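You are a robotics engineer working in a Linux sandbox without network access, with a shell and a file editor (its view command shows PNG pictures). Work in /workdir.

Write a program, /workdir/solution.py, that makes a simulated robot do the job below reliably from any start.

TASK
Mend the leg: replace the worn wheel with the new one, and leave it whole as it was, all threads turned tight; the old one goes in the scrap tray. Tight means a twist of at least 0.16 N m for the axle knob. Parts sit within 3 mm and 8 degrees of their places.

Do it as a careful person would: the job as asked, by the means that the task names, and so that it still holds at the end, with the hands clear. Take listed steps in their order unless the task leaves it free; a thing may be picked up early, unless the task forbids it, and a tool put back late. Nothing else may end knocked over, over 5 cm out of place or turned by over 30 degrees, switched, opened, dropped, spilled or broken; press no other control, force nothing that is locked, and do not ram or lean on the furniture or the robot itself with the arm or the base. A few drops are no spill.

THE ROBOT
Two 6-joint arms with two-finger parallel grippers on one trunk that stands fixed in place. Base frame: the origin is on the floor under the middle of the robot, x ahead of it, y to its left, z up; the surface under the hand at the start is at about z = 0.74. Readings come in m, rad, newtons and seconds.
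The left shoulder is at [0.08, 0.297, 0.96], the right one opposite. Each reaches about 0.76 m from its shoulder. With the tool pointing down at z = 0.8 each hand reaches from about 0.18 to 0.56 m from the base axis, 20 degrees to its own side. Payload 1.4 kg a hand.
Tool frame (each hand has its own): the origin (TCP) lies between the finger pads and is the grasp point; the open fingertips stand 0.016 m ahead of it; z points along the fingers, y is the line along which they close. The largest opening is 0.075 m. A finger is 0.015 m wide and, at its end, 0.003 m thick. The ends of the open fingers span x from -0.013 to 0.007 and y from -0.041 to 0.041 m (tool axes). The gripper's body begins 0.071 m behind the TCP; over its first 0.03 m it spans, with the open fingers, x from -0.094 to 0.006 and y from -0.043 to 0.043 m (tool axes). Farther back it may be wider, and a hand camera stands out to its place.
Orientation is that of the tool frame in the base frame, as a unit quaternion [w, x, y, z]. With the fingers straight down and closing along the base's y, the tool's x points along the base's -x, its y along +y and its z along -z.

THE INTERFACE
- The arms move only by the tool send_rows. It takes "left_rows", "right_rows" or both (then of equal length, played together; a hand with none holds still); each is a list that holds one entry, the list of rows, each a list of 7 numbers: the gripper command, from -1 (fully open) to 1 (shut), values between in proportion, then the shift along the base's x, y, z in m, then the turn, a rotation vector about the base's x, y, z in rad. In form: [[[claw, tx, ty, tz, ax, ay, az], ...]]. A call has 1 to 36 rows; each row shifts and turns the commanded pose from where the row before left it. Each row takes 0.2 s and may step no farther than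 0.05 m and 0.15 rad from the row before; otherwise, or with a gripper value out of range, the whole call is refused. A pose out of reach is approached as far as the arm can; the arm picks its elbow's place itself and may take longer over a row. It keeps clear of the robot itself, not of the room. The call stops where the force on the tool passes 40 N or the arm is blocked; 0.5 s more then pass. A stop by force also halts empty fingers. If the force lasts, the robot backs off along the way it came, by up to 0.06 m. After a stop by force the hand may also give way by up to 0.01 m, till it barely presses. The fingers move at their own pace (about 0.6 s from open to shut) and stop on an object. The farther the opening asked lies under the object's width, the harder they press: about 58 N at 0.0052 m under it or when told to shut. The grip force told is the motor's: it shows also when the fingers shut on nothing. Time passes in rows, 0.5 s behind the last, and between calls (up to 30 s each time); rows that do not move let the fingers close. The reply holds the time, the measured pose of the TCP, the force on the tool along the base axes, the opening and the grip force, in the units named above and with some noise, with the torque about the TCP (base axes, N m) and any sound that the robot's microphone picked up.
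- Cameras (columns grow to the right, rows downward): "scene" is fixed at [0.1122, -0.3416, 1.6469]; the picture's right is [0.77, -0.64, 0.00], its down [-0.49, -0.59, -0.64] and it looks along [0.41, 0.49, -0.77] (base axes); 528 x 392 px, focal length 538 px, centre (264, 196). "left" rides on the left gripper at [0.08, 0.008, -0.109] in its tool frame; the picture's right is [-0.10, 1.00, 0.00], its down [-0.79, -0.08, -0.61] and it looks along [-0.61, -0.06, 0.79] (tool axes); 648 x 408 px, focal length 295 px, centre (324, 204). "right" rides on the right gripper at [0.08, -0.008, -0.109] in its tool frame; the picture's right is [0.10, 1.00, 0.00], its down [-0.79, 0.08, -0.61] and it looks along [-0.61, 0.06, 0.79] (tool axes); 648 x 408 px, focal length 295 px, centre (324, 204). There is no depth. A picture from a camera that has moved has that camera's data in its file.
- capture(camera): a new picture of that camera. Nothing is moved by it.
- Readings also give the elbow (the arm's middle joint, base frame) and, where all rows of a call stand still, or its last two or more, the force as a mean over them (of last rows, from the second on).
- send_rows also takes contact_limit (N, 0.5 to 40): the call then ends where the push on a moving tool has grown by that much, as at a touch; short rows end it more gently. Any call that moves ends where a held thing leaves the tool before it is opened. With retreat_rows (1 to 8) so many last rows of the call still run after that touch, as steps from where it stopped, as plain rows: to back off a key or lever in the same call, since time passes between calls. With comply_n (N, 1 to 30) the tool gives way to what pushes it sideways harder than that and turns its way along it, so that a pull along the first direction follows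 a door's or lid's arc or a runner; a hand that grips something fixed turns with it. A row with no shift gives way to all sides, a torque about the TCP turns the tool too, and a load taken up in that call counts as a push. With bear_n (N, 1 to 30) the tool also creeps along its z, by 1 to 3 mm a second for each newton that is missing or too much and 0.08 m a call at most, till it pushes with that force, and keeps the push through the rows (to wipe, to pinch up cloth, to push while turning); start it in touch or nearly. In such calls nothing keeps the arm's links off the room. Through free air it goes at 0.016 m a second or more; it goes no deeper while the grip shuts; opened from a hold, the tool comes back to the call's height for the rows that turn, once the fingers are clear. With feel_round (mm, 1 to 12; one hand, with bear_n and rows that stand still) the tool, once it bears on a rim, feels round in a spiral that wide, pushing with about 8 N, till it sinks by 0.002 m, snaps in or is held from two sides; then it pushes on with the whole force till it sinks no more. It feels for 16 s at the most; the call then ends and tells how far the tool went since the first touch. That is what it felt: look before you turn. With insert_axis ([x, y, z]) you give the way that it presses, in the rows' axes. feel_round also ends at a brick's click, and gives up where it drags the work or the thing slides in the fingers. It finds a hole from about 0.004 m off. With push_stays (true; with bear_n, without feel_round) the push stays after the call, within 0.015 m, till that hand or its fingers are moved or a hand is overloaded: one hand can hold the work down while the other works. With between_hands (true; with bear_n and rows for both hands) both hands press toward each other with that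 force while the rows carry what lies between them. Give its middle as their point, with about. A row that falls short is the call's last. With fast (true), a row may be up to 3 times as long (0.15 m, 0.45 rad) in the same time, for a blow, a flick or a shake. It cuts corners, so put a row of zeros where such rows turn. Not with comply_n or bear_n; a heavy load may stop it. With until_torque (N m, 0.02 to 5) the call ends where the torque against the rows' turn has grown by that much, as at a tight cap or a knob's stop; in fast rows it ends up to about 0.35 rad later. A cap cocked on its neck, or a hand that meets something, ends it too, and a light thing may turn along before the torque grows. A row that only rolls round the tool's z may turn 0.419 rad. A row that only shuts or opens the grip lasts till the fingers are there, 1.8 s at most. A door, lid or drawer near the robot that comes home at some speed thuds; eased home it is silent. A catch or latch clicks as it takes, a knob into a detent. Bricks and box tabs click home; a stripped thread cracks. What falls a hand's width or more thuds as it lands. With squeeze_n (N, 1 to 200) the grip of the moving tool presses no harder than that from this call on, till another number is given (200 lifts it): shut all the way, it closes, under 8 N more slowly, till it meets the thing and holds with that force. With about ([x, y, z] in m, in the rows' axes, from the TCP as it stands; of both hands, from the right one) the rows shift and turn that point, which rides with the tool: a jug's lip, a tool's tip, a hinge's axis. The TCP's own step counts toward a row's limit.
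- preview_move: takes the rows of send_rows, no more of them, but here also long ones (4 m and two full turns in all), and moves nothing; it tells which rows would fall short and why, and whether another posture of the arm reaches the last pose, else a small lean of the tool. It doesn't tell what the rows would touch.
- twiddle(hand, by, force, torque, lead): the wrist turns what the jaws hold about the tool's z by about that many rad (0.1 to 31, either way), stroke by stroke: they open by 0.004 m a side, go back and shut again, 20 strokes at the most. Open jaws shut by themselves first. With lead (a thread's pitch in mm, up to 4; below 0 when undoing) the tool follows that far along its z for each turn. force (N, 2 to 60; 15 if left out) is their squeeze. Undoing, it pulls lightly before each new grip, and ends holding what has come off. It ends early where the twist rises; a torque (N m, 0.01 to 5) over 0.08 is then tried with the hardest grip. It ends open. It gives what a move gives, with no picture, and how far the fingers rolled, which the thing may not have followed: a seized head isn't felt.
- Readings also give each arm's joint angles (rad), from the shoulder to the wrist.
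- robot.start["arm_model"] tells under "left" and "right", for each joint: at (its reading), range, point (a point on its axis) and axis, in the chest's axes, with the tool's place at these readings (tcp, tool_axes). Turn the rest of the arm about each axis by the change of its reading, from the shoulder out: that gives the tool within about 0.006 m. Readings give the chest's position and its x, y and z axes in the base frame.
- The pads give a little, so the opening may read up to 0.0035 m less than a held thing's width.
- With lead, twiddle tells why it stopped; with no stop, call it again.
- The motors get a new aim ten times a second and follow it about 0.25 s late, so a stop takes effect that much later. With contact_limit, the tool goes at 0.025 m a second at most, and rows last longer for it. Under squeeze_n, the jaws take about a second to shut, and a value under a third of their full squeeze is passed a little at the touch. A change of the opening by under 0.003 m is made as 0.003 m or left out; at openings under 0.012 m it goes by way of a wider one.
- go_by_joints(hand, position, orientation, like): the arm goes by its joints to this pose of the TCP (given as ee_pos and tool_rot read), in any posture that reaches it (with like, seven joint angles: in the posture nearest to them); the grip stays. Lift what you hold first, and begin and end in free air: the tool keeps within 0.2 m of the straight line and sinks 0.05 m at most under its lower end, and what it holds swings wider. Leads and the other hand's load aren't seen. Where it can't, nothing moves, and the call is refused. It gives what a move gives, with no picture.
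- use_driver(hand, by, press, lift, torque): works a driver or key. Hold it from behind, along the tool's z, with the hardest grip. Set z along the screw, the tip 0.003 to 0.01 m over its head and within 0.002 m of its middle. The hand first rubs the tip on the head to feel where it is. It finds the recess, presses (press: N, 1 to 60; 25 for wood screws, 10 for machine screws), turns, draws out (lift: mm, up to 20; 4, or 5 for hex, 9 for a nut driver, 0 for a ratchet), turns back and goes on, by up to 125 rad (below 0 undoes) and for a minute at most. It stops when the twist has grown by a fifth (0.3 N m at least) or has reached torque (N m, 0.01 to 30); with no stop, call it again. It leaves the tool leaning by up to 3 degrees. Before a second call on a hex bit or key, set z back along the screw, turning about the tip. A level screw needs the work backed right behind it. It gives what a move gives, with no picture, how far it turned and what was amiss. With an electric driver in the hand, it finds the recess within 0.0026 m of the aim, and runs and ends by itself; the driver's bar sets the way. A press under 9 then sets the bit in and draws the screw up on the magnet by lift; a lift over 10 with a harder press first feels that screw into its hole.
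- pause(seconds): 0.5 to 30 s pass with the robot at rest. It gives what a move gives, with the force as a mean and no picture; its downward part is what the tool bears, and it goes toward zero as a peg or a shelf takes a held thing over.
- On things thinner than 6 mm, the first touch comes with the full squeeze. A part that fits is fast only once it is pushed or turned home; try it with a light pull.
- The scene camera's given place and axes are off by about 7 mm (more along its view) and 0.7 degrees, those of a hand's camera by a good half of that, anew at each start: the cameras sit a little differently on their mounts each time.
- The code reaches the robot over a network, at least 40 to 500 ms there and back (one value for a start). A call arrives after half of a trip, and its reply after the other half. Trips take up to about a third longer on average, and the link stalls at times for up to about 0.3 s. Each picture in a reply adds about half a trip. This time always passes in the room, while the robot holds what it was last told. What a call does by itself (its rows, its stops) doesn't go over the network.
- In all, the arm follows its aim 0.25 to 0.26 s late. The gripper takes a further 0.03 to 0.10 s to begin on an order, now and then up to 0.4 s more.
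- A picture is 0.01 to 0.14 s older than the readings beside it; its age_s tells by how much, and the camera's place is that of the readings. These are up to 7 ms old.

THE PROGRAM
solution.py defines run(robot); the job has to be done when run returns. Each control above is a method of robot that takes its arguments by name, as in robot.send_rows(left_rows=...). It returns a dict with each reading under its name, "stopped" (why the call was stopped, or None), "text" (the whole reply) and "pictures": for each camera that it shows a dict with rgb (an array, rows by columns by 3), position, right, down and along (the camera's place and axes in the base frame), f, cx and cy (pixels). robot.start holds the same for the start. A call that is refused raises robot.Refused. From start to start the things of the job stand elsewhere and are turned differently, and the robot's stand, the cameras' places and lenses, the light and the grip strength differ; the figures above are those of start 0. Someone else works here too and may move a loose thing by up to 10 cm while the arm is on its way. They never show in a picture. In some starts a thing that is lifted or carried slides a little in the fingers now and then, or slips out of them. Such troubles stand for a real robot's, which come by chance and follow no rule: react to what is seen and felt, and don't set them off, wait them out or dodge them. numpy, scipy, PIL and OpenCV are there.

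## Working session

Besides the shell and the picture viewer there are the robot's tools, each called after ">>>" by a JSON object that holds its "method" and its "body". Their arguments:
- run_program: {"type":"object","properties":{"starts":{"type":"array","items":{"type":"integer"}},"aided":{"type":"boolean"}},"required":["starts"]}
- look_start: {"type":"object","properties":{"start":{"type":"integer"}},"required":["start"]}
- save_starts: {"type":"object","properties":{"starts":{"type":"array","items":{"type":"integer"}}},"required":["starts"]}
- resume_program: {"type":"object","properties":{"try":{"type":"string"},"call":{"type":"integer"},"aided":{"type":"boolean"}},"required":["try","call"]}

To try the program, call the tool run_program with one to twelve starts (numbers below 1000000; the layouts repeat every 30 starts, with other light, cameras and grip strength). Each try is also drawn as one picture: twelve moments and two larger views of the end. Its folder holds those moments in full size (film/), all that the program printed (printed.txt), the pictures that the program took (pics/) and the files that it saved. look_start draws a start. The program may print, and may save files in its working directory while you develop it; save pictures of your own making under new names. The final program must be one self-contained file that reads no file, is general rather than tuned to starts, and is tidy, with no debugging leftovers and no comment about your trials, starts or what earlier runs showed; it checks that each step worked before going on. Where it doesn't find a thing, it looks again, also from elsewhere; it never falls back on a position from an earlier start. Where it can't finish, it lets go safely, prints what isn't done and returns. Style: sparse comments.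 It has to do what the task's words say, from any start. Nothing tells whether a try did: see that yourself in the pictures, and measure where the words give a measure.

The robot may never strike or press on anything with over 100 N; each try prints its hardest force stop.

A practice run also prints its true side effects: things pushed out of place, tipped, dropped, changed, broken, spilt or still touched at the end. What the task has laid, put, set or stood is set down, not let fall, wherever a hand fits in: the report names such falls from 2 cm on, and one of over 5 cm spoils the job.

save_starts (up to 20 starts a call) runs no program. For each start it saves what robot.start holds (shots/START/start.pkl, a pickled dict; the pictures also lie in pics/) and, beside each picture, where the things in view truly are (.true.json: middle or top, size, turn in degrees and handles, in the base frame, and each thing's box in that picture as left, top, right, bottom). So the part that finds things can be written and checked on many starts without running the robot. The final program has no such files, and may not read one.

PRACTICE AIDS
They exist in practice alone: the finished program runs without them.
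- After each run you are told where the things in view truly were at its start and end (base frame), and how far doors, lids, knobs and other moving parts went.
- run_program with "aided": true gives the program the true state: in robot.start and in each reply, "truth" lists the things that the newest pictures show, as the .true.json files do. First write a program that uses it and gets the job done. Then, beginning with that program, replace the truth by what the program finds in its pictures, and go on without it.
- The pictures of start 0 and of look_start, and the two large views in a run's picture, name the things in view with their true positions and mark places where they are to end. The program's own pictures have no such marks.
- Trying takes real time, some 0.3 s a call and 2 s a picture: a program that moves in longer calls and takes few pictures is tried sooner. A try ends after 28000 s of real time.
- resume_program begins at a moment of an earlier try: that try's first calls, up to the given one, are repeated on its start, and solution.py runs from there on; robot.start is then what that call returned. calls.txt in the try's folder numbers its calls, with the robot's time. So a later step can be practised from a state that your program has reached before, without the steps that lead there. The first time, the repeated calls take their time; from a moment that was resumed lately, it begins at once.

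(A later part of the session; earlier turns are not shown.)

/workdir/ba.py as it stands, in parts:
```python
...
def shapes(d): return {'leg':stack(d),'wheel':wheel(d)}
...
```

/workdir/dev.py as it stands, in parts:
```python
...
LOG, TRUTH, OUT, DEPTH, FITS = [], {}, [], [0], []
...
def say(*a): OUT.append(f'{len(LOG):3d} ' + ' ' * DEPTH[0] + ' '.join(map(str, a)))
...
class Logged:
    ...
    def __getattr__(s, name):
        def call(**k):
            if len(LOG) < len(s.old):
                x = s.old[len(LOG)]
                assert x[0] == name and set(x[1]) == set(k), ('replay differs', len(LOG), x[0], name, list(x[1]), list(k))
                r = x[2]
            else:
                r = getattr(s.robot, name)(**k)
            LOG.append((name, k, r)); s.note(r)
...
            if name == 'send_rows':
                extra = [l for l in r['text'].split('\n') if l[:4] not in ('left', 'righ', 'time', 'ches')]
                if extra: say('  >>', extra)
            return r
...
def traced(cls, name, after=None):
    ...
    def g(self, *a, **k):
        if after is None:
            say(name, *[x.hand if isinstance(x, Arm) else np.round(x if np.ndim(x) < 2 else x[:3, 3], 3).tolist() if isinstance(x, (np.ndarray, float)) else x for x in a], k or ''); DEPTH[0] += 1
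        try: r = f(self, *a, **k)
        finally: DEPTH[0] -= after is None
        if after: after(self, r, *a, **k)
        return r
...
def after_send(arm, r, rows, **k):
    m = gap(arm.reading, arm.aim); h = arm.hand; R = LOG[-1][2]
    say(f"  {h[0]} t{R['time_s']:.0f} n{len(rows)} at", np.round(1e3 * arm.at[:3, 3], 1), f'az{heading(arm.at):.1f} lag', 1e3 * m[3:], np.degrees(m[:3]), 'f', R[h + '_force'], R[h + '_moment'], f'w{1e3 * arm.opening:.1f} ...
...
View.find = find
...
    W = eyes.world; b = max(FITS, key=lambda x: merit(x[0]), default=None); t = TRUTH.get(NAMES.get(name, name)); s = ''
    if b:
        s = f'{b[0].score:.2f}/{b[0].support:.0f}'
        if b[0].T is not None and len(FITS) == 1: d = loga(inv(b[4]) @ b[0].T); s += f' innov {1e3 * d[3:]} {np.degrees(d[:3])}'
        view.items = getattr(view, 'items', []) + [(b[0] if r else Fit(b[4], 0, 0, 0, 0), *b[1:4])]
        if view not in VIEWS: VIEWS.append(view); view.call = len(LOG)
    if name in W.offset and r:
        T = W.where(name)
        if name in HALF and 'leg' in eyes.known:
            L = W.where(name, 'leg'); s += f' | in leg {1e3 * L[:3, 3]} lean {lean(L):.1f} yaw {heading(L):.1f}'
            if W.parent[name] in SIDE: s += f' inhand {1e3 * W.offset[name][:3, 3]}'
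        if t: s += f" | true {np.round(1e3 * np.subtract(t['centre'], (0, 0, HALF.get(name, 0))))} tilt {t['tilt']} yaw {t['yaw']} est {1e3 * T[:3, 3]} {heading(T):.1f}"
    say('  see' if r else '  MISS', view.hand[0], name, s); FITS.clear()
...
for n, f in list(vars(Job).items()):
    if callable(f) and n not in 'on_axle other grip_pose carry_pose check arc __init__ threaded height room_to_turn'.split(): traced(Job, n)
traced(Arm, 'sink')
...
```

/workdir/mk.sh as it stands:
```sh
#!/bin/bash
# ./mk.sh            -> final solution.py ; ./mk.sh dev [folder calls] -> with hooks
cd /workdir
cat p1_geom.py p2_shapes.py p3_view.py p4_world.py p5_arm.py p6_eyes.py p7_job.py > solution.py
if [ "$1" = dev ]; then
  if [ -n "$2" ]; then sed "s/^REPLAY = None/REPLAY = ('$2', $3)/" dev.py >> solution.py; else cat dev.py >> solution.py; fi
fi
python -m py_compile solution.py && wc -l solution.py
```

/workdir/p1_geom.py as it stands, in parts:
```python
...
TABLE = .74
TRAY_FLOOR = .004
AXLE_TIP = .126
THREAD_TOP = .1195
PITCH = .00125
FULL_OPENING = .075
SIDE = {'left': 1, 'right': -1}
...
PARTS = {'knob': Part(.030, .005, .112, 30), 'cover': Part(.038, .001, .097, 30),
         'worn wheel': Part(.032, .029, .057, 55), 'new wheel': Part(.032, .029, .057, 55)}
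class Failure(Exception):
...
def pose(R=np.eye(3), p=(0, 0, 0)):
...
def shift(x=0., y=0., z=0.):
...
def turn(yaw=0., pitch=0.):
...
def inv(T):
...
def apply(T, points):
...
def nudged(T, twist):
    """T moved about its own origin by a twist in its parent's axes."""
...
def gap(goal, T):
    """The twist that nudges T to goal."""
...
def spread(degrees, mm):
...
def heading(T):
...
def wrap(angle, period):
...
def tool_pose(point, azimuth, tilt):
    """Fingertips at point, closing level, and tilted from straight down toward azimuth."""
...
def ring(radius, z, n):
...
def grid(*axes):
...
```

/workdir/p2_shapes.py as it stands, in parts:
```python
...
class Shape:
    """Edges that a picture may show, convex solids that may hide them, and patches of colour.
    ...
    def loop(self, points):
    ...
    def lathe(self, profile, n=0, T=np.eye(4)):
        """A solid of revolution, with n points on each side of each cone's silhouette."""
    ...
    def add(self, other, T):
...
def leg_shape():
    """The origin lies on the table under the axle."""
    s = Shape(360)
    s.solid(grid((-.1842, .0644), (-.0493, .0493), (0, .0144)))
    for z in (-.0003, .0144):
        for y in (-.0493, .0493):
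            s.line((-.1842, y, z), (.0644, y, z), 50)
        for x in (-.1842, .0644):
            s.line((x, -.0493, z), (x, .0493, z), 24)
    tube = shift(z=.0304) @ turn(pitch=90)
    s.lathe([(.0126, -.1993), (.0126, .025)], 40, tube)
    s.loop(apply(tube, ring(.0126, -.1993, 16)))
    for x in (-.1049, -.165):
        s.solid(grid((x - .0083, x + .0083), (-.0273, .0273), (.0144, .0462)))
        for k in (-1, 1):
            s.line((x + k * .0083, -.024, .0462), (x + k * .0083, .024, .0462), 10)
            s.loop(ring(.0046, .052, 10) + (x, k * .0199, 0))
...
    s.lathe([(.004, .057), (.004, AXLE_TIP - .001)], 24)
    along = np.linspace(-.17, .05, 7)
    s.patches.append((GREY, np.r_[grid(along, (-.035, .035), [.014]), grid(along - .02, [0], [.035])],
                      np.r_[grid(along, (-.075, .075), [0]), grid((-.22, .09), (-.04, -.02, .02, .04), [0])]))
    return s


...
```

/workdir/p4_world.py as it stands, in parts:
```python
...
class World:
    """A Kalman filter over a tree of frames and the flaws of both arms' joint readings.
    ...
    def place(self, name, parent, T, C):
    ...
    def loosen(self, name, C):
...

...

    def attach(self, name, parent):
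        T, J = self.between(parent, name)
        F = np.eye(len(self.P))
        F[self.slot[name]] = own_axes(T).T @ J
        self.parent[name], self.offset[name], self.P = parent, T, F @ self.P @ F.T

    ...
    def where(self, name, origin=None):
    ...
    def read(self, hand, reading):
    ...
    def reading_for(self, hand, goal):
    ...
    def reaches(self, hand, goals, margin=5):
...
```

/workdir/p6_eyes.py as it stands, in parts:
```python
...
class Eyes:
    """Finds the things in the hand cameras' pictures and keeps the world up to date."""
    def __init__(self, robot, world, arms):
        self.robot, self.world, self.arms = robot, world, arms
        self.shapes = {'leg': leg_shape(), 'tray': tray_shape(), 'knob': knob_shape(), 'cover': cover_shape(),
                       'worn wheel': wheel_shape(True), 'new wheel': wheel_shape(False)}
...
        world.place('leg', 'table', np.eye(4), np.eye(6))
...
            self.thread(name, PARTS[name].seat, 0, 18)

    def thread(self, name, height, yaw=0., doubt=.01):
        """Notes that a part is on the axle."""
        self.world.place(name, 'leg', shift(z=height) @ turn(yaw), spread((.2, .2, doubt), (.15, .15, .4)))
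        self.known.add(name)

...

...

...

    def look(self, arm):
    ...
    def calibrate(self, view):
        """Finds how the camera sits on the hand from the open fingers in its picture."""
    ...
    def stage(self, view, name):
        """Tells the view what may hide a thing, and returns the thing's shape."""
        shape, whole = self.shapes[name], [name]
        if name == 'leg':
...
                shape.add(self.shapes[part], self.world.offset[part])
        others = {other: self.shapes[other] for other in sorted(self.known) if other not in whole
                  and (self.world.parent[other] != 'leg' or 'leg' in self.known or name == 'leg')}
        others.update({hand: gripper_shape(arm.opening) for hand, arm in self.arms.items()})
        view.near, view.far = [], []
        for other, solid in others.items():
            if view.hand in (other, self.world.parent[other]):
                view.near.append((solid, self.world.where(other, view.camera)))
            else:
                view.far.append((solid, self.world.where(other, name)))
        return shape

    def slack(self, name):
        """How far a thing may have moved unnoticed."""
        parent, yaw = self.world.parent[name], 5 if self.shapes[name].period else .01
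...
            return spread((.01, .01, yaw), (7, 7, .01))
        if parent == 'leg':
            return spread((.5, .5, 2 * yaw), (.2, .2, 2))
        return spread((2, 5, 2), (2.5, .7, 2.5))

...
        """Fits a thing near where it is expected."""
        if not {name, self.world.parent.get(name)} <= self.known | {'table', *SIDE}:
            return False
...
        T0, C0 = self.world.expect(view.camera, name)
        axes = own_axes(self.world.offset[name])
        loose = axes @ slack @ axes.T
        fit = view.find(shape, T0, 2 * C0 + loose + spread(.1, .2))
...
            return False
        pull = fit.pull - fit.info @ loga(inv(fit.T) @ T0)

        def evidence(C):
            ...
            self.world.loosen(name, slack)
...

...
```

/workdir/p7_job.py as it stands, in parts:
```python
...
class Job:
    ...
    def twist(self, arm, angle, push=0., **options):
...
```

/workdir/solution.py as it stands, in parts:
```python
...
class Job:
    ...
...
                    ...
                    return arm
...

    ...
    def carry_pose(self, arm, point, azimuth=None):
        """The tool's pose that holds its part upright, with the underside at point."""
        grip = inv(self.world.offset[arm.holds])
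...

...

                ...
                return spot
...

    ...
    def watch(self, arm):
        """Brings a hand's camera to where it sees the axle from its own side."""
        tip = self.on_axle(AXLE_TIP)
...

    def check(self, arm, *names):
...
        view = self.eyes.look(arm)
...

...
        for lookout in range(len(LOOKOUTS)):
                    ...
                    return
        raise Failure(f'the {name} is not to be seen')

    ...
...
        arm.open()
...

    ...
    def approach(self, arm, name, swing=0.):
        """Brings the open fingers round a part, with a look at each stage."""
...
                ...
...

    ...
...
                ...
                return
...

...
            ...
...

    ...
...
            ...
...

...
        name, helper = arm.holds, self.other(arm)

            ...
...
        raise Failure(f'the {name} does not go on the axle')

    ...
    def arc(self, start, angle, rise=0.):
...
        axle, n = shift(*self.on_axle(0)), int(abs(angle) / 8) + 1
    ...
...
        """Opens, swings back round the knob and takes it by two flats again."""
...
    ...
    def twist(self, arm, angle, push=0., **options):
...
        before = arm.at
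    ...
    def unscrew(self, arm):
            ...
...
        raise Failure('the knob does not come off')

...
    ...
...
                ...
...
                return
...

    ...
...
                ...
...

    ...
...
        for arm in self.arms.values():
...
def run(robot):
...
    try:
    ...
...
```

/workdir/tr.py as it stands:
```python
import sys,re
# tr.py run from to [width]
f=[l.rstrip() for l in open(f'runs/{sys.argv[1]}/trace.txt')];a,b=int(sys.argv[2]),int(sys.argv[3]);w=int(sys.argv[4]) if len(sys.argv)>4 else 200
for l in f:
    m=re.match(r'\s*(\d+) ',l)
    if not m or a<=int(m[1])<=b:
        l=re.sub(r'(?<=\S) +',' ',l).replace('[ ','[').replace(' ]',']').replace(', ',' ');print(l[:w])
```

View /workdir/v/a.png

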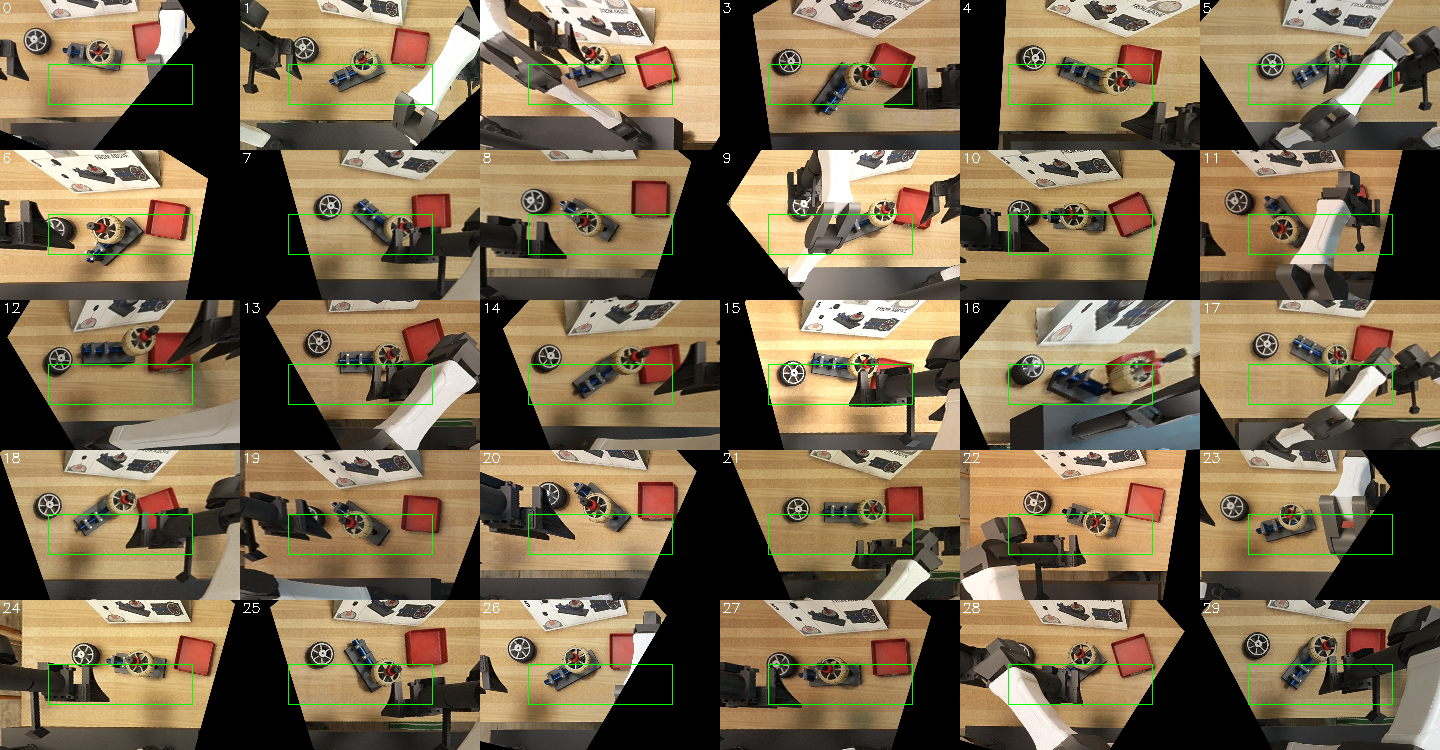

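```bash
cd /workdir
cat > p5_arm.py <<'EOF'
# ---------------------------------------------------------------- motion

class Arm:
    """Moves one hand. Goals are true poses of the tool in the base frame.

    `aim` is the reading at which the present command should bring the arm to rest.
    """
    FRICTION = np.array([.03, .03, .03, .004, .004, .004])
    STEP = .004

    def __init__(self, robot, world, hand):
        self.robot, self.world, self.hand, self.side = robot, world, hand, SIDE[hand]
        self.take_in(robot.start)
        self.aim, self.claw, self.holds = self.reading, -1., None

    def take_in(self, reply):
        w, x, y, z = reply[self.hand + '_tool_rot']
        self.reading = pose(Rotation.from_quat([x, y, z, w]).as_matrix(), reply[self.hand + '_ee_pos'])
        self.opening, self.torque = reply[self.hand + '_width'], reply[self.hand + '_moment'][2]
        self.world.read(self.hand, self.reading)

    @property
    def at(self):
        return self.world.where(self.hand)

    def off(self, goal):
        return np.linalg.norm(gap(goal, self.at)[3:])

    def outward(self, point):
        """The azimuth from the arm's first joint to a point."""
        x, y, _ = point - self.world.chain[self.hand].points[0]
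        return np.degrees(np.arctan2(y, x))

    def row(self, twist):
        return [self.claw, *map(float, np.roll(twist, 3))]

    def send(self, rows, **options):
        """Plays the rows and tells whether they ran to their end."""
        for first in range(0, len(rows), 36):
            reply = self.robot.send_rows(**{self.hand + '_rows': [rows[first:first + 36]]}, **options)
            self.take_in(reply)
            if reply['stopped']:
                self.aim = self.reading
            if self.holds and self.opening < PARTS[self.holds].width / 2:
                raise Lost
            if reply['stopped']:
                return False
        return True

    def go(self, *goals, pace=1., **options):
        rows = []
        for goal in goals:
            aim = self.world.reading_for(self.hand, goal)
            twist, self.aim = gap(aim, self.aim), aim
            n = int(max(np.linalg.norm(twist[:3]) / .145, np.linalg.norm(twist[3:]) / .035) / pace) + 1
            rows += [self.row(twist / n)] * n
        return self.send(rows, **options)

    def trim(self, gains, spare=0.):
        """Has the next move make up for a share of what the last one missed by."""
        miss = gap(self.reading, self.aim)
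        self.aim = nudged(self.aim, gains * (miss - np.clip(miss, -spare, spare)))

    def fly(self, *goals, **options):
        """A move through free air."""
        done = self.go(*goals, **options)
        self.trim(1, self.FRICTION)
        return done

    def settle(self, goal, within):
        for _ in range(4):
            if self.off(goal) < within:
                break
            self.trim(.7)
            self.go(goal)

    def sink(self, goal, steer=False):
        """Lowers the tool toward goal in steps, and tells whether something bore it up on the way."""
        self.trim(np.eye(6)[5])
        heights = [self.at[2, 3] - goal[2, 3]]
        while heights[-1] > .001:
            level = heights[0] - len(heights) * self.STEP
            if not self.go(shift(z=level) @ goal):
                return True
            heights.append(self.at[2, 3] - goal[2, 3])
            stalled = sum(h < heights[-1] + .0017 for h in heights[:-1])
            if stalled > 1:
                self.go(shift(z=level + stalled * self.STEP - .001) @ goal)
                return True
            if steer:
                self.trim(np.array([.5, .5, .5, .6, .6, 0]))
        return False

    def aloft(self, T):
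        clear = TABLE + AXLE_TIP + (.072 if self.holds and 'wheel' in self.holds else .052)
        return shift(z=max(clear - T[2, 3], 0)) @ T

    def travel(self, goal):
        """Goes over the top of everything unless the goal is close by."""
        far = np.linalg.norm(gap(goal, self.at)[3:5]) > .025
        if far and self.aloft(self.at)[2, 3] > self.at[2, 3] + .005:
            self.fly(self.aloft(self.at))
        if far and self.aloft(goal)[2, 3] > goal[2, 3] + .005:
            self.fly(self.aloft(goal))
        if self.off(goal) > .004 or np.linalg.norm(gap(goal, self.at)[:3]) > .03:
            self.fly(goal)

    def can_reach(self, goals):
        if not self.world.reaches(self.hand, goals):
            return False
        poses = [self.aim] + [self.world.reading_for(self.hand, goal) for goal in goals]
        rows = [self.row(gap(b, a)) for a, b in zip(poses, poses[1:])]
        return 'every row is in reach' in self.robot.preview_move(**{self.hand + '_rows': [rows]})['text']

    def open(self, opening=FULL_OPENING):
        self.claw, self.holds = 1 - 2 * opening / FULL_OPENING, None
        if abs(self.opening - opening) > .002:
            self.send([self.row(np.zeros(6))] * 2)

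    def shut(self, squeeze):
        self.claw = 1.
        self.send([self.row(np.zeros(6))] * 3, squeeze_n=squeeze)


EOF
python - <<'EOF'
s=open('p2_shapes.py').read()
s=s.replace("""    s.lathe([(.004, .057), (.004, AXLE_TIP - .001)], 24)
""","""    s.lathe([(.0101, .046), (.0101, .057)], 5)
    s.loop(ring(.0101, .057, 20))
    s.lathe([(.004, .057), (.004, AXLE_TIP - .001)], 24)
""")
open('p2_shapes.py','w').write(s)
s=open('p6_eyes.py').read()
s=s.replace('''    def see(self, view, name):
        """Fits a thing near where it is expected."""''','''    def see(self, view, name, doubt=1):
        """Fits a thing near where it is expected."""''')
s=s.replace("shape, slack = self.stage(view, name), self.slack(name)","shape, slack = self.stage(view, name), doubt ** 2 * self.slack(name)")
s=s.replace("if fit.score < .33:","if fit.score < .37:")
open('p6_eyes.py','w').write(s)
EOF
```

```text
(no output)
```

```bash
cd /workdir; cat > p7_job.py <<'EOF'
# ---------------------------------------------------------------- the job

LOOKOUTS = [((.30, .25, 1.), -10, 15), ((.36, .32, 1.), 15, 10), ((.33, .16, 1.), -25, 10), ((.40, .25, 1.), 0, 0)]
SWING = 66  # how far the hand turns the knob to either side of its outward direction
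TIGHT = .38  # N m as read; the knob's end stop comes before that


class Job:
    def __init__(self, robot):
        self.world = World(robot.start)
        self.arms = {hand: Arm(robot, self.world, hand) for hand in SIDE}
        self.eyes = Eyes(robot, self.world, self.arms)
        self.tilt = 0

    # ------------------------------------------------------------ places and poses

    def on_axle(self, height):
        return apply(self.world.where('leg'), (0, 0, height))

    def threaded(self, name):
        return self.world.parent[name] == 'leg'

    def height(self, name):
        return self.world.where(name, 'leg')[2, 3]

    def other(self, arm):
        return next(a for a in self.arms.values() if a is not arm)

    def plan(self, name, *places):
        """Picks the arm and the least tilt that hold a part where it is and at these places."""
        places = [self.world.where(name)[:3, 3], *places]
        arms = sorted(self.arms.values(), key=lambda arm: -arm.side * np.mean(places, 0)[1])
        for self.tilt in range(8, 50, 2):
            for arm in arms:
                poses = []
                for x, y, z in places:
                    stroke = name == 'knob' and z > TABLE + .05
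                    for swing in (-SWING, 0, SWING) if stroke else (0,):
                        poses.append(tool_pose((x, y, z + PARTS[name].low - .01), arm.outward((x, y, z)) + swing, self.tilt))
                    poses.append(tool_pose((x, y, TABLE + .19), arm.outward((x, y, z)), self.tilt))
                if self.world.reaches(arm.hand, poses):
                    return arm
        raise Failure(f'the {name} is out of reach')

    def grip_pose(self, arm, name, swing=0.):
        T = self.world.where(name)
        point = apply(T, (0, 0, PARTS[name].low + .006 * np.sin(np.radians(self.tilt))))
        azimuth = arm.outward(point) + swing
        if name == 'knob':
            azimuth += wrap(heading(T) - azimuth, 60)
        return tool_pose(point, azimuth, self.tilt)

    def carry_pose(self, arm, point, azimuth=None):
        """The tool's pose that holds its part upright, with the underside at point."""
        grip = inv(self.world.offset[arm.holds])
        azimuth = arm.outward(point) if azimuth is None else azimuth
        return shift(*point) @ turn(azimuth - heading(grip)) @ grip

    def free_spot(self, arm):
        """A place on the table where neither the held part nor the hand comes near anything."""
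        crowd = [apply(self.world.where(name), self.eyes.shapes[name].points) for name in self.eyes.known - {arm.holds}]
        crowd = np.concatenate(crowd + [self.on_axle(0) + ring(.07, 0, 24)])[:, :2]

        def room(spot):
            back = apply(turn(arm.outward(spot)), (-1, 0, 0))[:2]
            clear = min(np.linalg.norm(crowd - spot[:2] - k * back, axis=1).min() for k in (0, .05, .1))
            return min(clear, .1) - .2 * np.linalg.norm(spot[:2] - (.38, .12 * arm.side))
        spots = grid(np.arange(.28, .49, .02), np.arange(-.04, .37, .02) * arm.side, [self.on_axle(0)[2]])
        for spot in sorted(spots, key=room, reverse=True)[:80]:
            if arm.can_reach([self.carry_pose(arm, spot + (0, 0, z)) for z in (.15, -.02)]):
                return spot
        raise Failure(f'there is no room for the {arm.holds}')

    # ------------------------------------------------------------ looking

    def withdraw(self, arm, lookout=0):
        (x, y, z), azimuth, tilt = LOOKOUTS[lookout]
        arm.travel(tool_pose((x, y * arm.side, z), azimuth * arm.side, tilt))

    def watch(self, arm):
        """Brings a hand's camera to where it sees the axle from its own side."""
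        tip = self.on_axle(AXLE_TIP)
        arm.open()
        for swing, distance in ((35, .17), (20, .19), (0, .22)):
            azimuth = arm.outward(tip) - swing * arm.side
            goal = tool_pose(tip + apply(turn(azimuth), (-distance, 0, .09)), azimuth, 35)
            if self.world.reaches(arm.hand, [goal]):
                return arm.travel(goal)

    def check(self, arm, *names):
        """Takes a picture and tells whether all these things are about where they were."""
        view = self.eyes.look(arm)
        seen = [self.eyes.see(view, name) or name == arm.holds and self.eyes.see(view, name, 3) for name in names]
        return all(seen)

    def locate(self, name, *arms):
        """Looks for a thing on the table, from one lookout after another."""
        for lookout in range(len(LOOKOUTS)):
            for arm in arms:
                self.withdraw(arm, lookout)
                view = self.eyes.look(arm)
                found = self.eyes.see(view, name) or self.eyes.spot(view, name)
                self.withdraw(arm)
                if found:
                    return
        raise Failure(f'the {name} is not to be seen')

    def survey(self):
        left, right = self.arms.values()
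        for arm in (left, right):
            arm.open()
            for lookout in range(len(LOOKOUTS)):
                self.withdraw(arm, lookout)
                if self.eyes.calibrate(self.eyes.look(arm)):
                    break
            self.withdraw(arm)
        self.locate('leg', left, right)
        self.locate('leg', right, left)
        self.locate('new wheel', left, right)
        self.locate('tray', right, left)

    def refind(self, arm, name):
        """Finds a part that has left the fingers, on the axle or on the table."""
        arm.open()
        arm.fly(arm.aloft(arm.at))
        self.eyes.thread(name, THREAD_TOP if name == 'knob' else PARTS[name].seat, 0, 18)
        self.watch(arm)
        if not self.check(arm, 'leg', name):
            self.eyes.known.discard(name)
            self.locate(name, arm, self.other(arm))

    # ------------------------------------------------------------ taking

    def approach(self, arm, name, swing=0.):
        """Brings the open fingers round a part, with a look at each stage."""
        names = ('leg', name) if self.threaded(name) else (name,)
        arm.open(PARTS[name].width + .022)
        stages = [.07, .03]
        for _ in range(12):
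            def goal():
                return shift(z=stages[0] if stages else 0) @ self.grip_pose(arm, name, swing)
            if stages:
                arm.travel(goal())
            elif not arm.fly(goal(), contact_limit=9):
                stages = [.03]
                continue
            if not self.check(arm, *names):
                self.locate(names[0], arm, self.other(arm))
                stages = [.07, .03]
            elif not stages:
                return arm.settle(goal(), .0012)
            elif arm.off(goal()) < stages[0] / 4:
                stages.pop(0)
        raise Failure(f'the fingers do not get round the {name}')

    def clasp(self, arm, name, squeeze=None):
        arm.shut(squeeze or PARTS[name].squeeze)
        return abs(arm.opening - PARTS[name].width) < .004

    def grasp(self, arm, name, swing=0.):
        for _ in range(3):
            self.approach(arm, name, swing)
            if self.clasp(arm, name):
                return
        raise Failure(f'the fingers get no hold on the {name}')

    def draw_up(self, arm):
        """Lifts the held part off the axle, never pulling hard enough to lift the leg."""
        for _ in range(5):
            if arm.go(self.carry_pose(arm, self.on_axle(AXLE_TIP + .018), heading(arm.at)), contact_limit=10):
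                return
            self.check(arm, 'leg', arm.holds)
        raise Failure(f'the {arm.holds} sticks on the axle')

    def take(self, arm, name):
        threaded = self.threaded(name)
        if threaded and name == 'knob':
            self.unscrew(arm)
        else:
            self.grasp(arm, name)
        arm.holds = name
        self.eyes.hand_over(name, arm.hand)
        if threaded:
            self.draw_up(arm)
        else:
            arm.fly(shift(z=.035) @ arm.at)

    # ------------------------------------------------------------ putting

    def let_go(self, arm, name):
        arm.open(PARTS[name].width + .022)
        arm.fly(shift(z=.05) @ arm.at)

    def set_down(self, arm, support='table'):
        name = arm.holds
        floor = TRAY_FLOOR if support == 'tray' else 0
        for _ in range(4):
            point = self.free_spot(arm) if support == 'table' else apply(self.world.where(support), (0, 0, floor))
            arm.travel(self.carry_pose(arm, point + (0, 0, .045)))
            self.check(arm, name)
            if support == 'tray':
                if not self.check(arm, support):
                    self.locate(support, arm, self.other(arm))
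                    continue
                point = apply(self.world.where(support), (0, 0, floor))
                arm.travel(self.carry_pose(arm, point + (0, 0, .045)))
            arm.fly(self.carry_pose(arm, point + (0, 0, .012)), contact_limit=9)
            borne = arm.sink(self.carry_pose(arm, point - (0, 0, .012)))
            self.check(arm, name)
            T = self.world.where(name, support)
            if borne and T[2, 3] < floor + .007:
                self.eyes.lay(name, support, shift(*T[:2, 3], floor) @ turn(heading(T)))
                self.let_go(arm, name)
                if not self.check(arm, name):
                    raise Lost
                return
            arm.fly(arm.aloft(arm.at))
            self.locate('tray', self.arms['right'])
        raise Failure(f'the {name} finds no rest')

    def mount(self, arm, rest):
        """Slides the held part down the axle to that height; the other hand's camera helps to aim."""
        name, helper = arm.holds, self.other(arm)

        def compare():
            return any([self.check(eye, 'leg', name) for eye in (arm, helper)])
        for offset in np.r_[np.zeros((2, 3)), ring(.0015, 0, 4), ring(.003, 0, 6)]:
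            def over(height):
                return self.carry_pose(arm, self.on_axle(height) + offset * (height > rest))
            arm.travel(over(AXLE_TIP + .028))
            self.watch(helper)
            if not compare():
                self.locate('leg', helper)
                continue
            arm.travel(over(AXLE_TIP + .022))
            arm.sink(over(AXLE_TIP + .009), steer=True)
            compare()
            if not arm.sink(over(AXLE_TIP - .003), steer=True):
                arm.sink(over(rest - .012))
            compare()
            if self.height(name) < rest + .002:
                self.eyes.thread(name, rest, heading(self.world.where(name, 'leg')), 3)
                arm.holds = None
                return self.withdraw(helper)
            self.draw_up(arm)
        raise Failure(f'the {name} does not go on the axle')

    # ------------------------------------------------------------ the knob

    def arc(self, start, angle, rise=0.):
        """Poses of the tool as it turns about the axle."""
        axle, n = shift(*self.on_axle(0)), int(abs(angle) / 8) + 1
        return [shift(z=rise * k / n) @ axle @ turn(angle * k / n) @ inv(axle) @ start for k in range(1, n + 1)]

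    def room_to_turn(self, arm, sense):
        return SWING - sense * wrap(heading(arm.at) - arm.outward(self.on_axle(0)), 360)

    def regrip(self, arm, sense):
        """Opens, swings back round the knob and takes it by two flats again."""
        swing = -sense * (SWING - 30)
        arm.open(.048)
        if self.check(arm, 'leg', 'knob'):
            goal = self.grip_pose(arm, 'knob', swing)
            arm.fly(*self.arc(arm.at, wrap(heading(goal) - heading(arm.at), 360))[:-1], goal)
            arm.settle(goal, .002)
            if self.clasp(arm, 'knob', 55 if sense > 0 else None):
                return
        self.grasp(arm, 'knob', swing)

    def twist(self, arm, angle, push=0., **options):
        """Turns the knob and tells whether the hand went all the way."""
        before = arm.at
        done = arm.go(*self.arc(shift(z=-push) @ before, angle, PITCH * angle / 360), **options)
        self.eyes.screw(wrap(heading(arm.at) - heading(before), 360))
        return done

    def unscrew(self, arm):
        self.grasp(arm, 'knob', 30 - SWING)
        for _ in range(40):
            self.twist(arm, self.room_to_turn(arm, 1))
            if self.height('knob') > THREAD_TOP - .0008:
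                before = arm.at
                arm.go(shift(z=.012) @ before, pace=.2)
                rise = arm.at[2, 3] - before[2, 3]
                if rise > .0055:
                    return self.world.move('knob', shift(z=rise))
                arm.go(before)
            self.regrip(arm, 1)
        raise Failure('the knob does not come off')

    def nip_up(self, arm):
        """Turns on in small steps and tells whether the twist got high enough."""
        start, angle, torques = arm.at, 0, [0]
        while min(torques[-2:]) < TIGHT and self.room_to_turn(arm, -1) > 0:
            angle -= 2
            arm.go(self.arc(start, angle)[-1])
            torques.append(arm.torque)
        self.eyes.screw(wrap(heading(arm.at) - heading(start), 360))
        arm.aim = nudged(arm.aim, np.zeros(6))
        return min(torques[-2:]) >= TIGHT

    def screw_down(self, arm):
        for _ in range(40):
            if not self.twist(arm, -self.room_to_turn(arm, -1), .003, until_torque=.2) and self.nip_up(arm):
                self.let_go(arm, 'knob')
                self.check(arm, 'leg', 'knob')
                if self.height('knob') > PARTS['knob'].seat + .0015:
                    raise Failure('the knob jams before it is down')
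                return
            self.regrip(arm, -1)
        raise Failure('the knob does not get tight')

    # ------------------------------------------------------------ steps

    def clear_away(self, name, support='table'):
        places = [self.world.where('tray')[:3, 3]] if support == 'tray' else []
        for _ in range(5):
            arm = self.plan(name, *places)
            self.withdraw(self.other(arm))
            try:
                self.take(arm, name)
                return self.set_down(arm, support)
            except Lost:
                self.refind(arm, name)
        raise Failure(f'the {name} keeps slipping')

    def put_on(self, name):
        rest = THREAD_TOP if name == 'knob' else PARTS[name].seat
        for _ in range(5):
            arm = self.plan(name, self.on_axle(rest))
            self.withdraw(self.other(arm))
            try:
                if not self.threaded(name):
                    self.take(arm, name)
                    self.mount(arm, rest)
                elif name == 'knob':
                    self.grasp(arm, name)
                return self.screw_down(arm) if name == 'knob' else self.let_go(arm, name)
            except Lost:
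                self.refind(arm, name)
        raise Failure(f'the {name} keeps slipping')

    def finish(self):
        """Sets down whatever is held and takes the hands away."""
        for arm in self.arms.values():
            try:
                if arm.holds and self.height(arm.holds) < AXLE_TIP and np.hypot(*self.world.where(arm.holds, 'leg')[:2, 3]) < .005:
                    self.let_go(arm, arm.holds)
                elif arm.holds:
                    self.set_down(arm)
            except Failure:
                arm.sink(shift(z=-.2) @ arm.at)
            arm.open()
            self.withdraw(arm)


def run(robot):
    job = Job(robot)
    steps = [('find the parts', job.survey), ('take the knob off', job.clear_away, 'knob'),
             ('take the cover off', job.clear_away, 'cover'),
             ('put the worn wheel in the scrap tray', job.clear_away, 'worn wheel', 'tray'),
             ('put the new wheel on', job.put_on, 'new wheel'), ('put the cover back', job.put_on, 'cover'),
             ('screw the knob tight', job.put_on, 'knob')]
    try:
        while steps:
            _, action, *arguments = steps[0]
            action(*arguments)
            steps.pop(0)
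    except (Failure, robot.Refused) as trouble:
        print(f'Stopped: {trouble}. Not done: ' + ', '.join(step[0] for step in steps) + '.')
    job.finish()
EOF
python - <<'EOF'
s=open('p7_job.py').read()
s=s.replace("        arm.aim = nudged(arm.aim, np.zeros(6))\n","")
open('p7_job.py','w').write(s)
s=open('p6_eyes.py').read()
s=s.replace('''        self.seated = ['worn wheel', 'cover']
        self.known = {'worn wheel', 'cover', 'knob'}
        world.place('leg', 'table', np.eye(4), np.eye(6))
        for name in self.known:
''','''        self.known = set()
        world.place('leg', 'table', np.eye(4), np.eye(6))
        for name in ('worn wheel', 'cover', 'knob'):
''')
s=s.replace('''        self.world.place(name, 'leg', shift(z=height) @ turn(yaw), spread((.2, .2, doubt), (.15, .15, .4)))
''','''        self.world.place(name, 'leg', shift(z=height) @ turn(yaw), spread((.2, .2, doubt), (.15, .15, .4)))
        self.known.add(name)

    def lay(self, name, support, T):
        self.world.place(name, support, T, spread((.1, .1, 10), (3, 3, .2)))

    def hand_over(self, name, hand):
        self.world.attach(name, hand)
        self.world.loosen(name, spread(1.5, (1, 1.5, 1)))

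    def screw(self, angle):
        """Notes that the knob was turned on its thread."""
        self.world.move('knob', shift(z=PITCH * angle / 360) @ turn(angle))
        self.world.loosen('knob', spread((.01, .01, 5), (.01, .01, .1)))
''')
s=s.replace('''            shape, whole = Shape(360).add(shape, np.eye(4)), whole + self.seated
            for part in self.seated:
''','''            whole += [part for part in sorted(self.known - {'knob'}) if self.world.parent[part] == 'leg']
            shape = Shape(360).add(shape, np.eye(4))
            for part in whole[1:]:
''')
s=s.replace("        if parent == 'table':\n","        if parent in ('table', 'tray'):\n")
open('p6_eyes.py','w').write(s)
s=open('p4_world.py').read()
s=s.replace('''    def attach(self, name, parent):''','''    def move(self, name, T):
        self.offset[name] = T @ self.offset[name]

    def attach(self, name, parent):''')
open('p4_world.py','w').write(s)
s=open('dev.py').read()
s=s.replace("gap(arm.reading, arm.command); h = arm.hand; R = arm.reply","gap(arm.reading, arm.aim); h = arm.hand; R = LOG[-1][2]").replace(" 'trim', 1e3 * arm.trim[3:],","")
s=s.replace("def after_see(eyes, r, view, name):","def after_see(eyes, r, view, name, doubt=1):")
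s=s.replace("'on_axle other grip_pose carry_pose check arc __init__ perform stroke_start'","'on_axle other grip_pose carry_pose check arc __init__ threaded height room_to_turn'")
s=s.replace("np.round(x, 3).tolist() if isinstance(x, (np.ndarray, float))","np.round(x if np.ndim(x) < 2 else x[:3, 3], 3).tolist() if isinstance(x, (np.ndarray, float))")
s=s.replace("            if name == 'send_rows':","            if name == 'preview_move' and 'every row' not in r['text']: say('  >>', r['text'][:300])\n            if name == 'send_rows':")
open('dev.py','w').write(s)
EOF
./mk.sh dev
```

```text
1341 solution.py
```

>>> {"method": "run_program", "body": {"starts": [0,1,2,3,9,12], "aided": true}}

```text
start 0: the program ran to its end; ended at 755 s after 446 calls; force stops 0; side effects: none; picture: runs/014_start0/film.png
truly, at the start (base frame, m): clamped rollator leg middle [0.492, 0.121, 0.803], turned -100.0 degrees; new wheel middle [0.565, 0.387, 0.76], turned -115.0 degrees; hub cover middle [0.48, 0.055, 0.844], turned -100.0 degrees; axle knob middle [0.48, 0.055, 0.862], turned -100.0 degrees; worn wheel middle [0.48, 0.055, 0.817], turned -100.0 degrees; leg scrap top [0.561, -0.167, 0.744], turned -83.0 degrees; scrap tray middle [0.561, -0.167, 0.754], turned -83.0 degrees
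truly, at the end (base frame, m): clamped rollator leg middle [0.492, 0.121, 0.803], turned -100.0 degrees; new wheel middle [0.481, 0.055, 0.817], turned -154.0 degrees; hub cover middle [0.481, 0.054, 0.844], turned -101.0 degrees; axle knob middle [0.48, 0.055, 0.862], turned -96.0 degrees; worn wheel middle [0.563, -0.169, 0.764], turned -126.0 degrees; leg scrap top [0.561, -0.167, 0.744], turned -83.0 degrees; scrap tray middle [0.561, -0.167, 0.754], turned -83.0 degrees
calls 446 pics 89 misses 5

start 1: the program ran to its end; ended at 740 s after 536 calls; force stops 0; side effects: none; picture: runs/014_start1/film.png
truly, at the start (base frame, m): clamped rollator leg middle [0.429, 0.032, 0.803], turned -67.0 degrees; new wheel middle [0.546, 0.288, 0.76], turned -104.0 degrees; hub cover middle [0.456, -0.03, 0.844], turned -67.0 degrees; axle knob middle [0.456, -0.03, 0.862], turned -67.0 degrees; worn wheel middle [0.456, -0.03, 0.817], turned -67.0 degrees; leg scrap top [0.552, -0.233, 0.744], turned -99.0 degrees
truly, at the end (base frame, m): clamped rollator leg middle [0.429, 0.032, 0.803], turned -67.0 degrees; new wheel middle [0.456, -0.03, 0.817], turned -144.0 degrees; hub cover middle [0.456, -0.03, 0.844], turned -68.0 degrees; axle knob middle [0.456, -0.03, 0.862], turned -28.0 degrees; worn wheel middle [0.548, -0.235, 0.764], turned -94.0 degrees; leg scrap top [0.552, -0.233, 0.744], turned -99.0 degrees; scrap tray middle [0.552, -0.233, 0.754], turned -99.0 degrees
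calls 536 pics 113 misses 3

start 2: the program ran to its end; ended at 899 s after 484 calls; force stops 0; side effects: none; picture: runs/014_start2/film.png
truly, at the start (base frame, m): clamped rollator leg middle [0.443, 0.037, 0.803], turned -72.0 degrees; new wheel middle [0.42, 0.279, 0.76], turned -118.0 degrees; hub cover middle [0.463, -0.028, 0.844], turned -72.0 degrees; axle knob middle [0.463, -0.028, 0.862], turned -72.0 degrees; worn wheel middle [0.463, -0.028, 0.817], turned -72.0 degrees; leg scrap top [0.456, -0.269, 0.744], turned -72.0 degrees; scrap tray middle [0.456, -0.269, 0.754], turned -72.0 degrees; rollator leg leaflet middle [0.685, -0.031, 0.873], turned -92.0 degrees
truly, at the end (base frame, m): clamped rollator leg middle [0.443, 0.037, 0.803], turned -72.0 degrees; new wheel middle [0.464, -0.028, 0.817], turned -153.0 degrees; hub cover middle [0.464, -0.027, 0.844], turned -74.0 degrees; axle knob middle [0.463, -0.028, 0.862], turned -35.0 degrees; worn wheel middle [0.452, -0.27, 0.764], turned -102.0 degrees; leg scrap top [0.456, -0.269, 0.744], turned -72.0 degrees; scrap tray middle [0.456, -0.269, 0.754], turned -72.0 degrees
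calls 484 pics 95 misses 3

start 3: the program ran to its end; ended at 860 s after 474 calls; force stops 0; side effects: none; picture: runs/014_start3/film.png
truly, at the start (base frame, m): clamped rollator leg middle [0.359, 0.038, 0.803], turned -37.0 degrees; new wheel middle [0.495, 0.274, 0.76], turned -96.0 degrees; hub cover middle [0.413, -0.003, 0.844], turned -37.0 degrees; axle knob middle [0.413, -0.003, 0.862], turned -37.0 degrees; worn wheel middle [0.413, -0.003, 0.817], turned -37.0 degrees; leg scrap top [0.473, -0.227, 0.744], turned -116.0 degrees; scrap tray middle [0.473, -0.227, 0.754], turned -116.0 degrees
truly, at the end (base frame, m): clamped rollator leg middle [0.359, 0.038, 0.803], turned -37.0 degrees; new wheel middle [0.413, -0.003, 0.817], turned -133.0 degrees; hub cover middle [0.413, -0.002, 0.844], turned -35.0 degrees; axle knob middle [0.413, -0.003, 0.862], turned -22.0 degrees; worn wheel middle [0.467, -0.228, 0.764], turned -67.0 degrees; leg scrap top [0.473, -0.227, 0.744], turned -116.0 degrees; scrap tray middle [0.473, -0.227, 0.754], turned -116.0 degrees
calls 474 pics 95 misses 6

start 9: the program ran to its end; ended at 582 s after 451 calls; force stops 2, the hardest at 45 N; side effects: none; picture: runs/014_start9/film.png
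truly, at the start (base frame, m): clamped rollator leg middle [0.405, -0.097, 0.803], turned -69.0 degrees; new wheel middle [0.495, 0.189, 0.76], turned -109.0 degrees; hub cover middle [0.429, -0.16, 0.844], turned -69.0 degrees; axle knob middle [0.429, -0.16, 0.862], turned -69.0 degrees; worn wheel middle [0.429, -0.16, 0.817], turned -69.0 degrees; leg scrap top [0.487, -0.364, 0.744], turned -102.0 degrees; scrap tray middle [0.487, -0.364, 0.754], turned -102.0 degrees
truly, at the end (base frame, m): clamped rollator leg middle [0.405, -0.097, 0.803], turned -69.0 degrees; new wheel middle [0.429, -0.16, 0.817], turned -166.0 degrees; hub cover middle [0.279, -0.148, 0.747], turned -54.0 degrees; axle knob middle [0.306, -0.279, 0.749], turned -56.0 degrees; worn wheel middle [0.484, -0.362, 0.764], turned -98.0 degrees; leg scrap top [0.487, -0.364, 0.744], turned -102.0 degrees; scrap tray middle [0.487, -0.364, 0.754], turned -102.0 degrees
Stopped: the fingers get no hold on the cover. Not done: put the cover back, screw the knob tight.
calls 451 pics 115 misses 3

start 12: the program ran to its end; ended at 104 s after 64 calls; force stops 0; side effects: none; picture: runs/014_start12/film.png
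truly, at the start (base frame, m): clamped rollator leg middle [0.516, 0.083, 0.803], turned -89.0 degrees; new wheel middle [0.475, 0.323, 0.76], turned -98.0 degrees; hub cover middle [0.517, 0.015, 0.844], turned -89.0 degrees; axle knob middle [0.517, 0.015, 0.862], turned -89.0 degrees; worn wheel middle [0.517, 0.015, 0.817], turned -89.0 degrees; leg scrap top [0.511, -0.21, 0.744], turned -91.0 degrees; scrap tray middle [0.511, -0.21, 0.754], turned -91.0 degrees
truly, at the end (base frame, m): clamped rollator leg middle [0.516, 0.083, 0.803], turned -89.0 degrees; new wheel middle [0.475, 0.323, 0.76], turned -98.0 degrees; hub cover middle [0.517, 0.015, 0.844], turned -89.0 degrees; axle knob middle [0.517, 0.015, 0.862], turned -89.0 degrees; worn wheel middle [0.517, 0.015, 0.817], turned -89.0 degrees; leg scrap top [0.511, -0.21, 0.744], turned -91.0 degrees; scrap tray middle [0.511, -0.21, 0.754], turned -91.0 degrees
Stopped: the fingers do not get round the knob. Not done: take the knob off, take the cover off, put the worn wheel in the scrap tray, put the new wheel on, put the cover back, screw the knob tight.
calls 64 pics 30 misses 30
```

```bash
cd /workdir; python tr.py 014_start12 0 30 170 | head -60
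```

```text
  0 survey
  0 withdraw left 0
  1 l t1 n3 at [298.2 249.8 1016.5] az-9.9 lag [1.4 -0.3 0.8] [-0.1 0.2 0.2] f [2.1 -1.2 1.7] [0.02 0.05 0.03] w75.0
  2 cal left True 0.82
  2 withdraw left
  2 withdraw right 0
  3 r t2 n1 at [396. -299.5 916.3] az0.3 lag [-1.6 0.9 -1.7] [0. 0.1 0.1] f [-0.7 -0.1 -1.1] [0.02 -0.01 0.05] w75.0
  4 r t4 n5 at [297. -251.1 1015.7] az9.7 lag [0.1 -0.4 -0.] [0.1 -0. -0.2] f [1.9 0.4 1.4] [-0.04 0.02 0.0] w75.0
  5 cal right True 0.81
  5 withdraw right
  5 locate leg left right
  5 withdraw left 0
  6 MISS l leg
  6 MISS l leg 0.22/116
  6 withdraw left
  6 withdraw right 0
  7 MISS r leg
  7 MISS r leg 0.17/58
  7 withdraw right
  7 withdraw left 1
  8 l t13 n4 at [356.5 319. 1016.1] az14.9 lag [-1.7 -0.5 0.2] [-0. -0. -0.1] f [-1.9 -0.9 -1.2] [0.01 -0.01 -0.04] w75.0
  9 MISS l leg
  9 see l leg 0.62/370 | true [516. 83. 803.] tilt 0 yaw -89.0 est [529.9 18.1 739.1] -87.0
  9 withdraw left
 10 l t17 n4 at [299.1 249.9 1016.3] az-10.1 lag [2. -1.4 0.5] [-0.3 -0.3 -0.3] f [1.7 0.3 0.1] [0.0 0.01 0.02] w75.0
 10 locate leg right left
 10 withdraw right 0
 11 see r leg 0.60/223 innov [6.2 -16.3 0.8] [-1.1 0.3 -3.1] | true [516. 83. 803.] tilt 0 yaw -89.0 est [517.7 11.6 739.3] -89.3
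 11 withdraw right
 11 locate new wheel left right
 11 withdraw left 0
 12 l t18 n1 at [297.2 249.8 1015.8] az-10.3 lag [0.2 -0.6 0.1] [-0.4 -0. -0.2] f [1.2 0.2 0.2] [0.0 0.01 -0.01] w75.0
 13 MISS l new wheel
 13 see l new wheel 0.79/243 | in leg [-315. -36.9 -0.1] lean 0.0 yaw 89.5 | true [475. 323. 740.] tilt 0 yaw -98.0 est [478.6 326.6 739.2] -0.0
 13 withdraw left
 13 locate tray right left
 13 withdraw right 0
 14 MISS r tray
 14 see r tray 0.57/117 | true [511. -210. 754.] tilt 0 yaw -91.0 est [506. -214.5 739.3] -1.4
 14 withdraw right
 14 clear_away knob
 14 plan knob
 14 withdraw right
 14 take left knob
 14 unscrew left
 14 grasp left knob -36
 14 approach left knob -36
 15 l t22 n2 at [297.1 249.8 1017.] az-10.7 lag [-0.2 -0.5 -0.3] [-0.1 0.3 -0.3] f [0.2 0.2 0.1] [0.04 -0.02 -0.05] w52.0
 16 l t24 n10 at [493.3 31. 930.6] az-89.4 lag [-2.7 2.7 -1.9] [0.6 0.9 0.3] f [-4.4 2.1 -0.7] [-0.02 0.03 0.01] w52.0
 17 see l leg 0.70/141 innov [-19.9 -16. -15.9] [-3.8 1.9 1.5] | true [516. 83. 803.] tilt 0 yaw -89.0 est [518.6 21.5 738.3] -90.7
 17 see l knob 0.68/68 innov [-0.1 0.4 0.5] [-0.4 0.1 -0.1] | in leg [0. 0.1 112.2] lean 0.0 yaw -0.1 | true [517. 15. 852.] tilt 0 yaw -89.0 est [520.4 20.6 850.6] -91.0
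 18 l t26 n1 at [498.2 35.6 932.3] az-91.2 lag [-4. 1.3 -0.9] [0.5 0.7 -0.1] f [3.1 -2.5 0.1] [0.05 -0.01 0.03] w52.0
 19 see l leg 0.37/75 innov [-14. -8.8 -0.5] [0. 0.1 1.8] | true [516. 83. 803.] tilt 0 yaw -89.0 est [511.5 35. 738.4] -88.2
 19 MISS l knob 0.32/33 innov [0. 0.3 -0.7] [-0.2 -0. -1.9]
 19 locate leg left right
 19 withdraw left 0
 20 l t29 n10 at [296.6 249. 1008.8] az-10.5 lag [-0.1 -1.5 -7.1] [-0.2 0.3 -0.5] f [0.1 1.3 -0.3] [-0.04 -0.05 -0.05] w52.0
 21 MISS l leg 0.16/68 innov [15.5 -8.1 2.8] [0.3 -0.3 -3.]
 21 MISS l leg 0.22/86
 21 withdraw left
```

```bash
cd /workdir; grep -n ">>" runs/014_start*/trace.txt | cut -c1-200 | awk '{$1=$1};1' | sed 's/runs.014_//; s/trace.txt:[0-9]*://' | cut -c1-150 | awk -F'>>' '{k=substr($1,1,7) substr($2,22,60); c[k]++; if(c[k]<=3)print}' | head -40
```

```text
start0/436 >> ['stopped in row 9 (left hand): the torque grew by the amount asked; the commanded pose is now the measured one']
start1/525 >> ['stopped in row 8 (right hand): the torque grew by the amount asked; the commanded pose is now the measured one']
start2/472 >> ['stopped in row 9 (right hand): the torque grew by the amount asked; the commanded pose is now the measured one']
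start3/463 >> ['stopped in row 8 (right hand): the torque grew by the amount asked; the commanded pose is now the measured one']
start9/125 >> right hand would fall short: row 2 (row 2: the arm would meet the robot's body; short by 0.016 m and 0.0 rad; no clear posture reaches t
start9/405 >> ['stops so far: 1, the hardest at 45 N', 'stopped in row 1 (right hand): the force on the tool passed its limit at 45 N (the readings ar
start9/406 >> ['stops so far: 1, the hardest at 45 N']
start9/407 >> ['stops so far: 1, the hardest at 45 N']
start9/409 >> ['stops so far: 1, the hardest at 45 N']
start9/411 >> ['stops so far: 1, the hardest at 45 N', "stopped in row 1 (right hand): the force on the tool changed by as much as was asked; the comm
start9/414 >> ['stops so far: 1, the hardest at 45 N', "stopped in row 1 (right hand): the force on the tool changed by as much as was asked; the comm
start9/417 >> ['stops so far: 1, the hardest at 45 N', "stopped in row 1 (right hand): the force on the tool changed by as much as was asked; the comm
start9/446 >> ['stops so far: 2, the hardest at 45 N', 'stopped in row 1 (right hand): the force on the tool passed its limit at 40 N (the readings ar
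```

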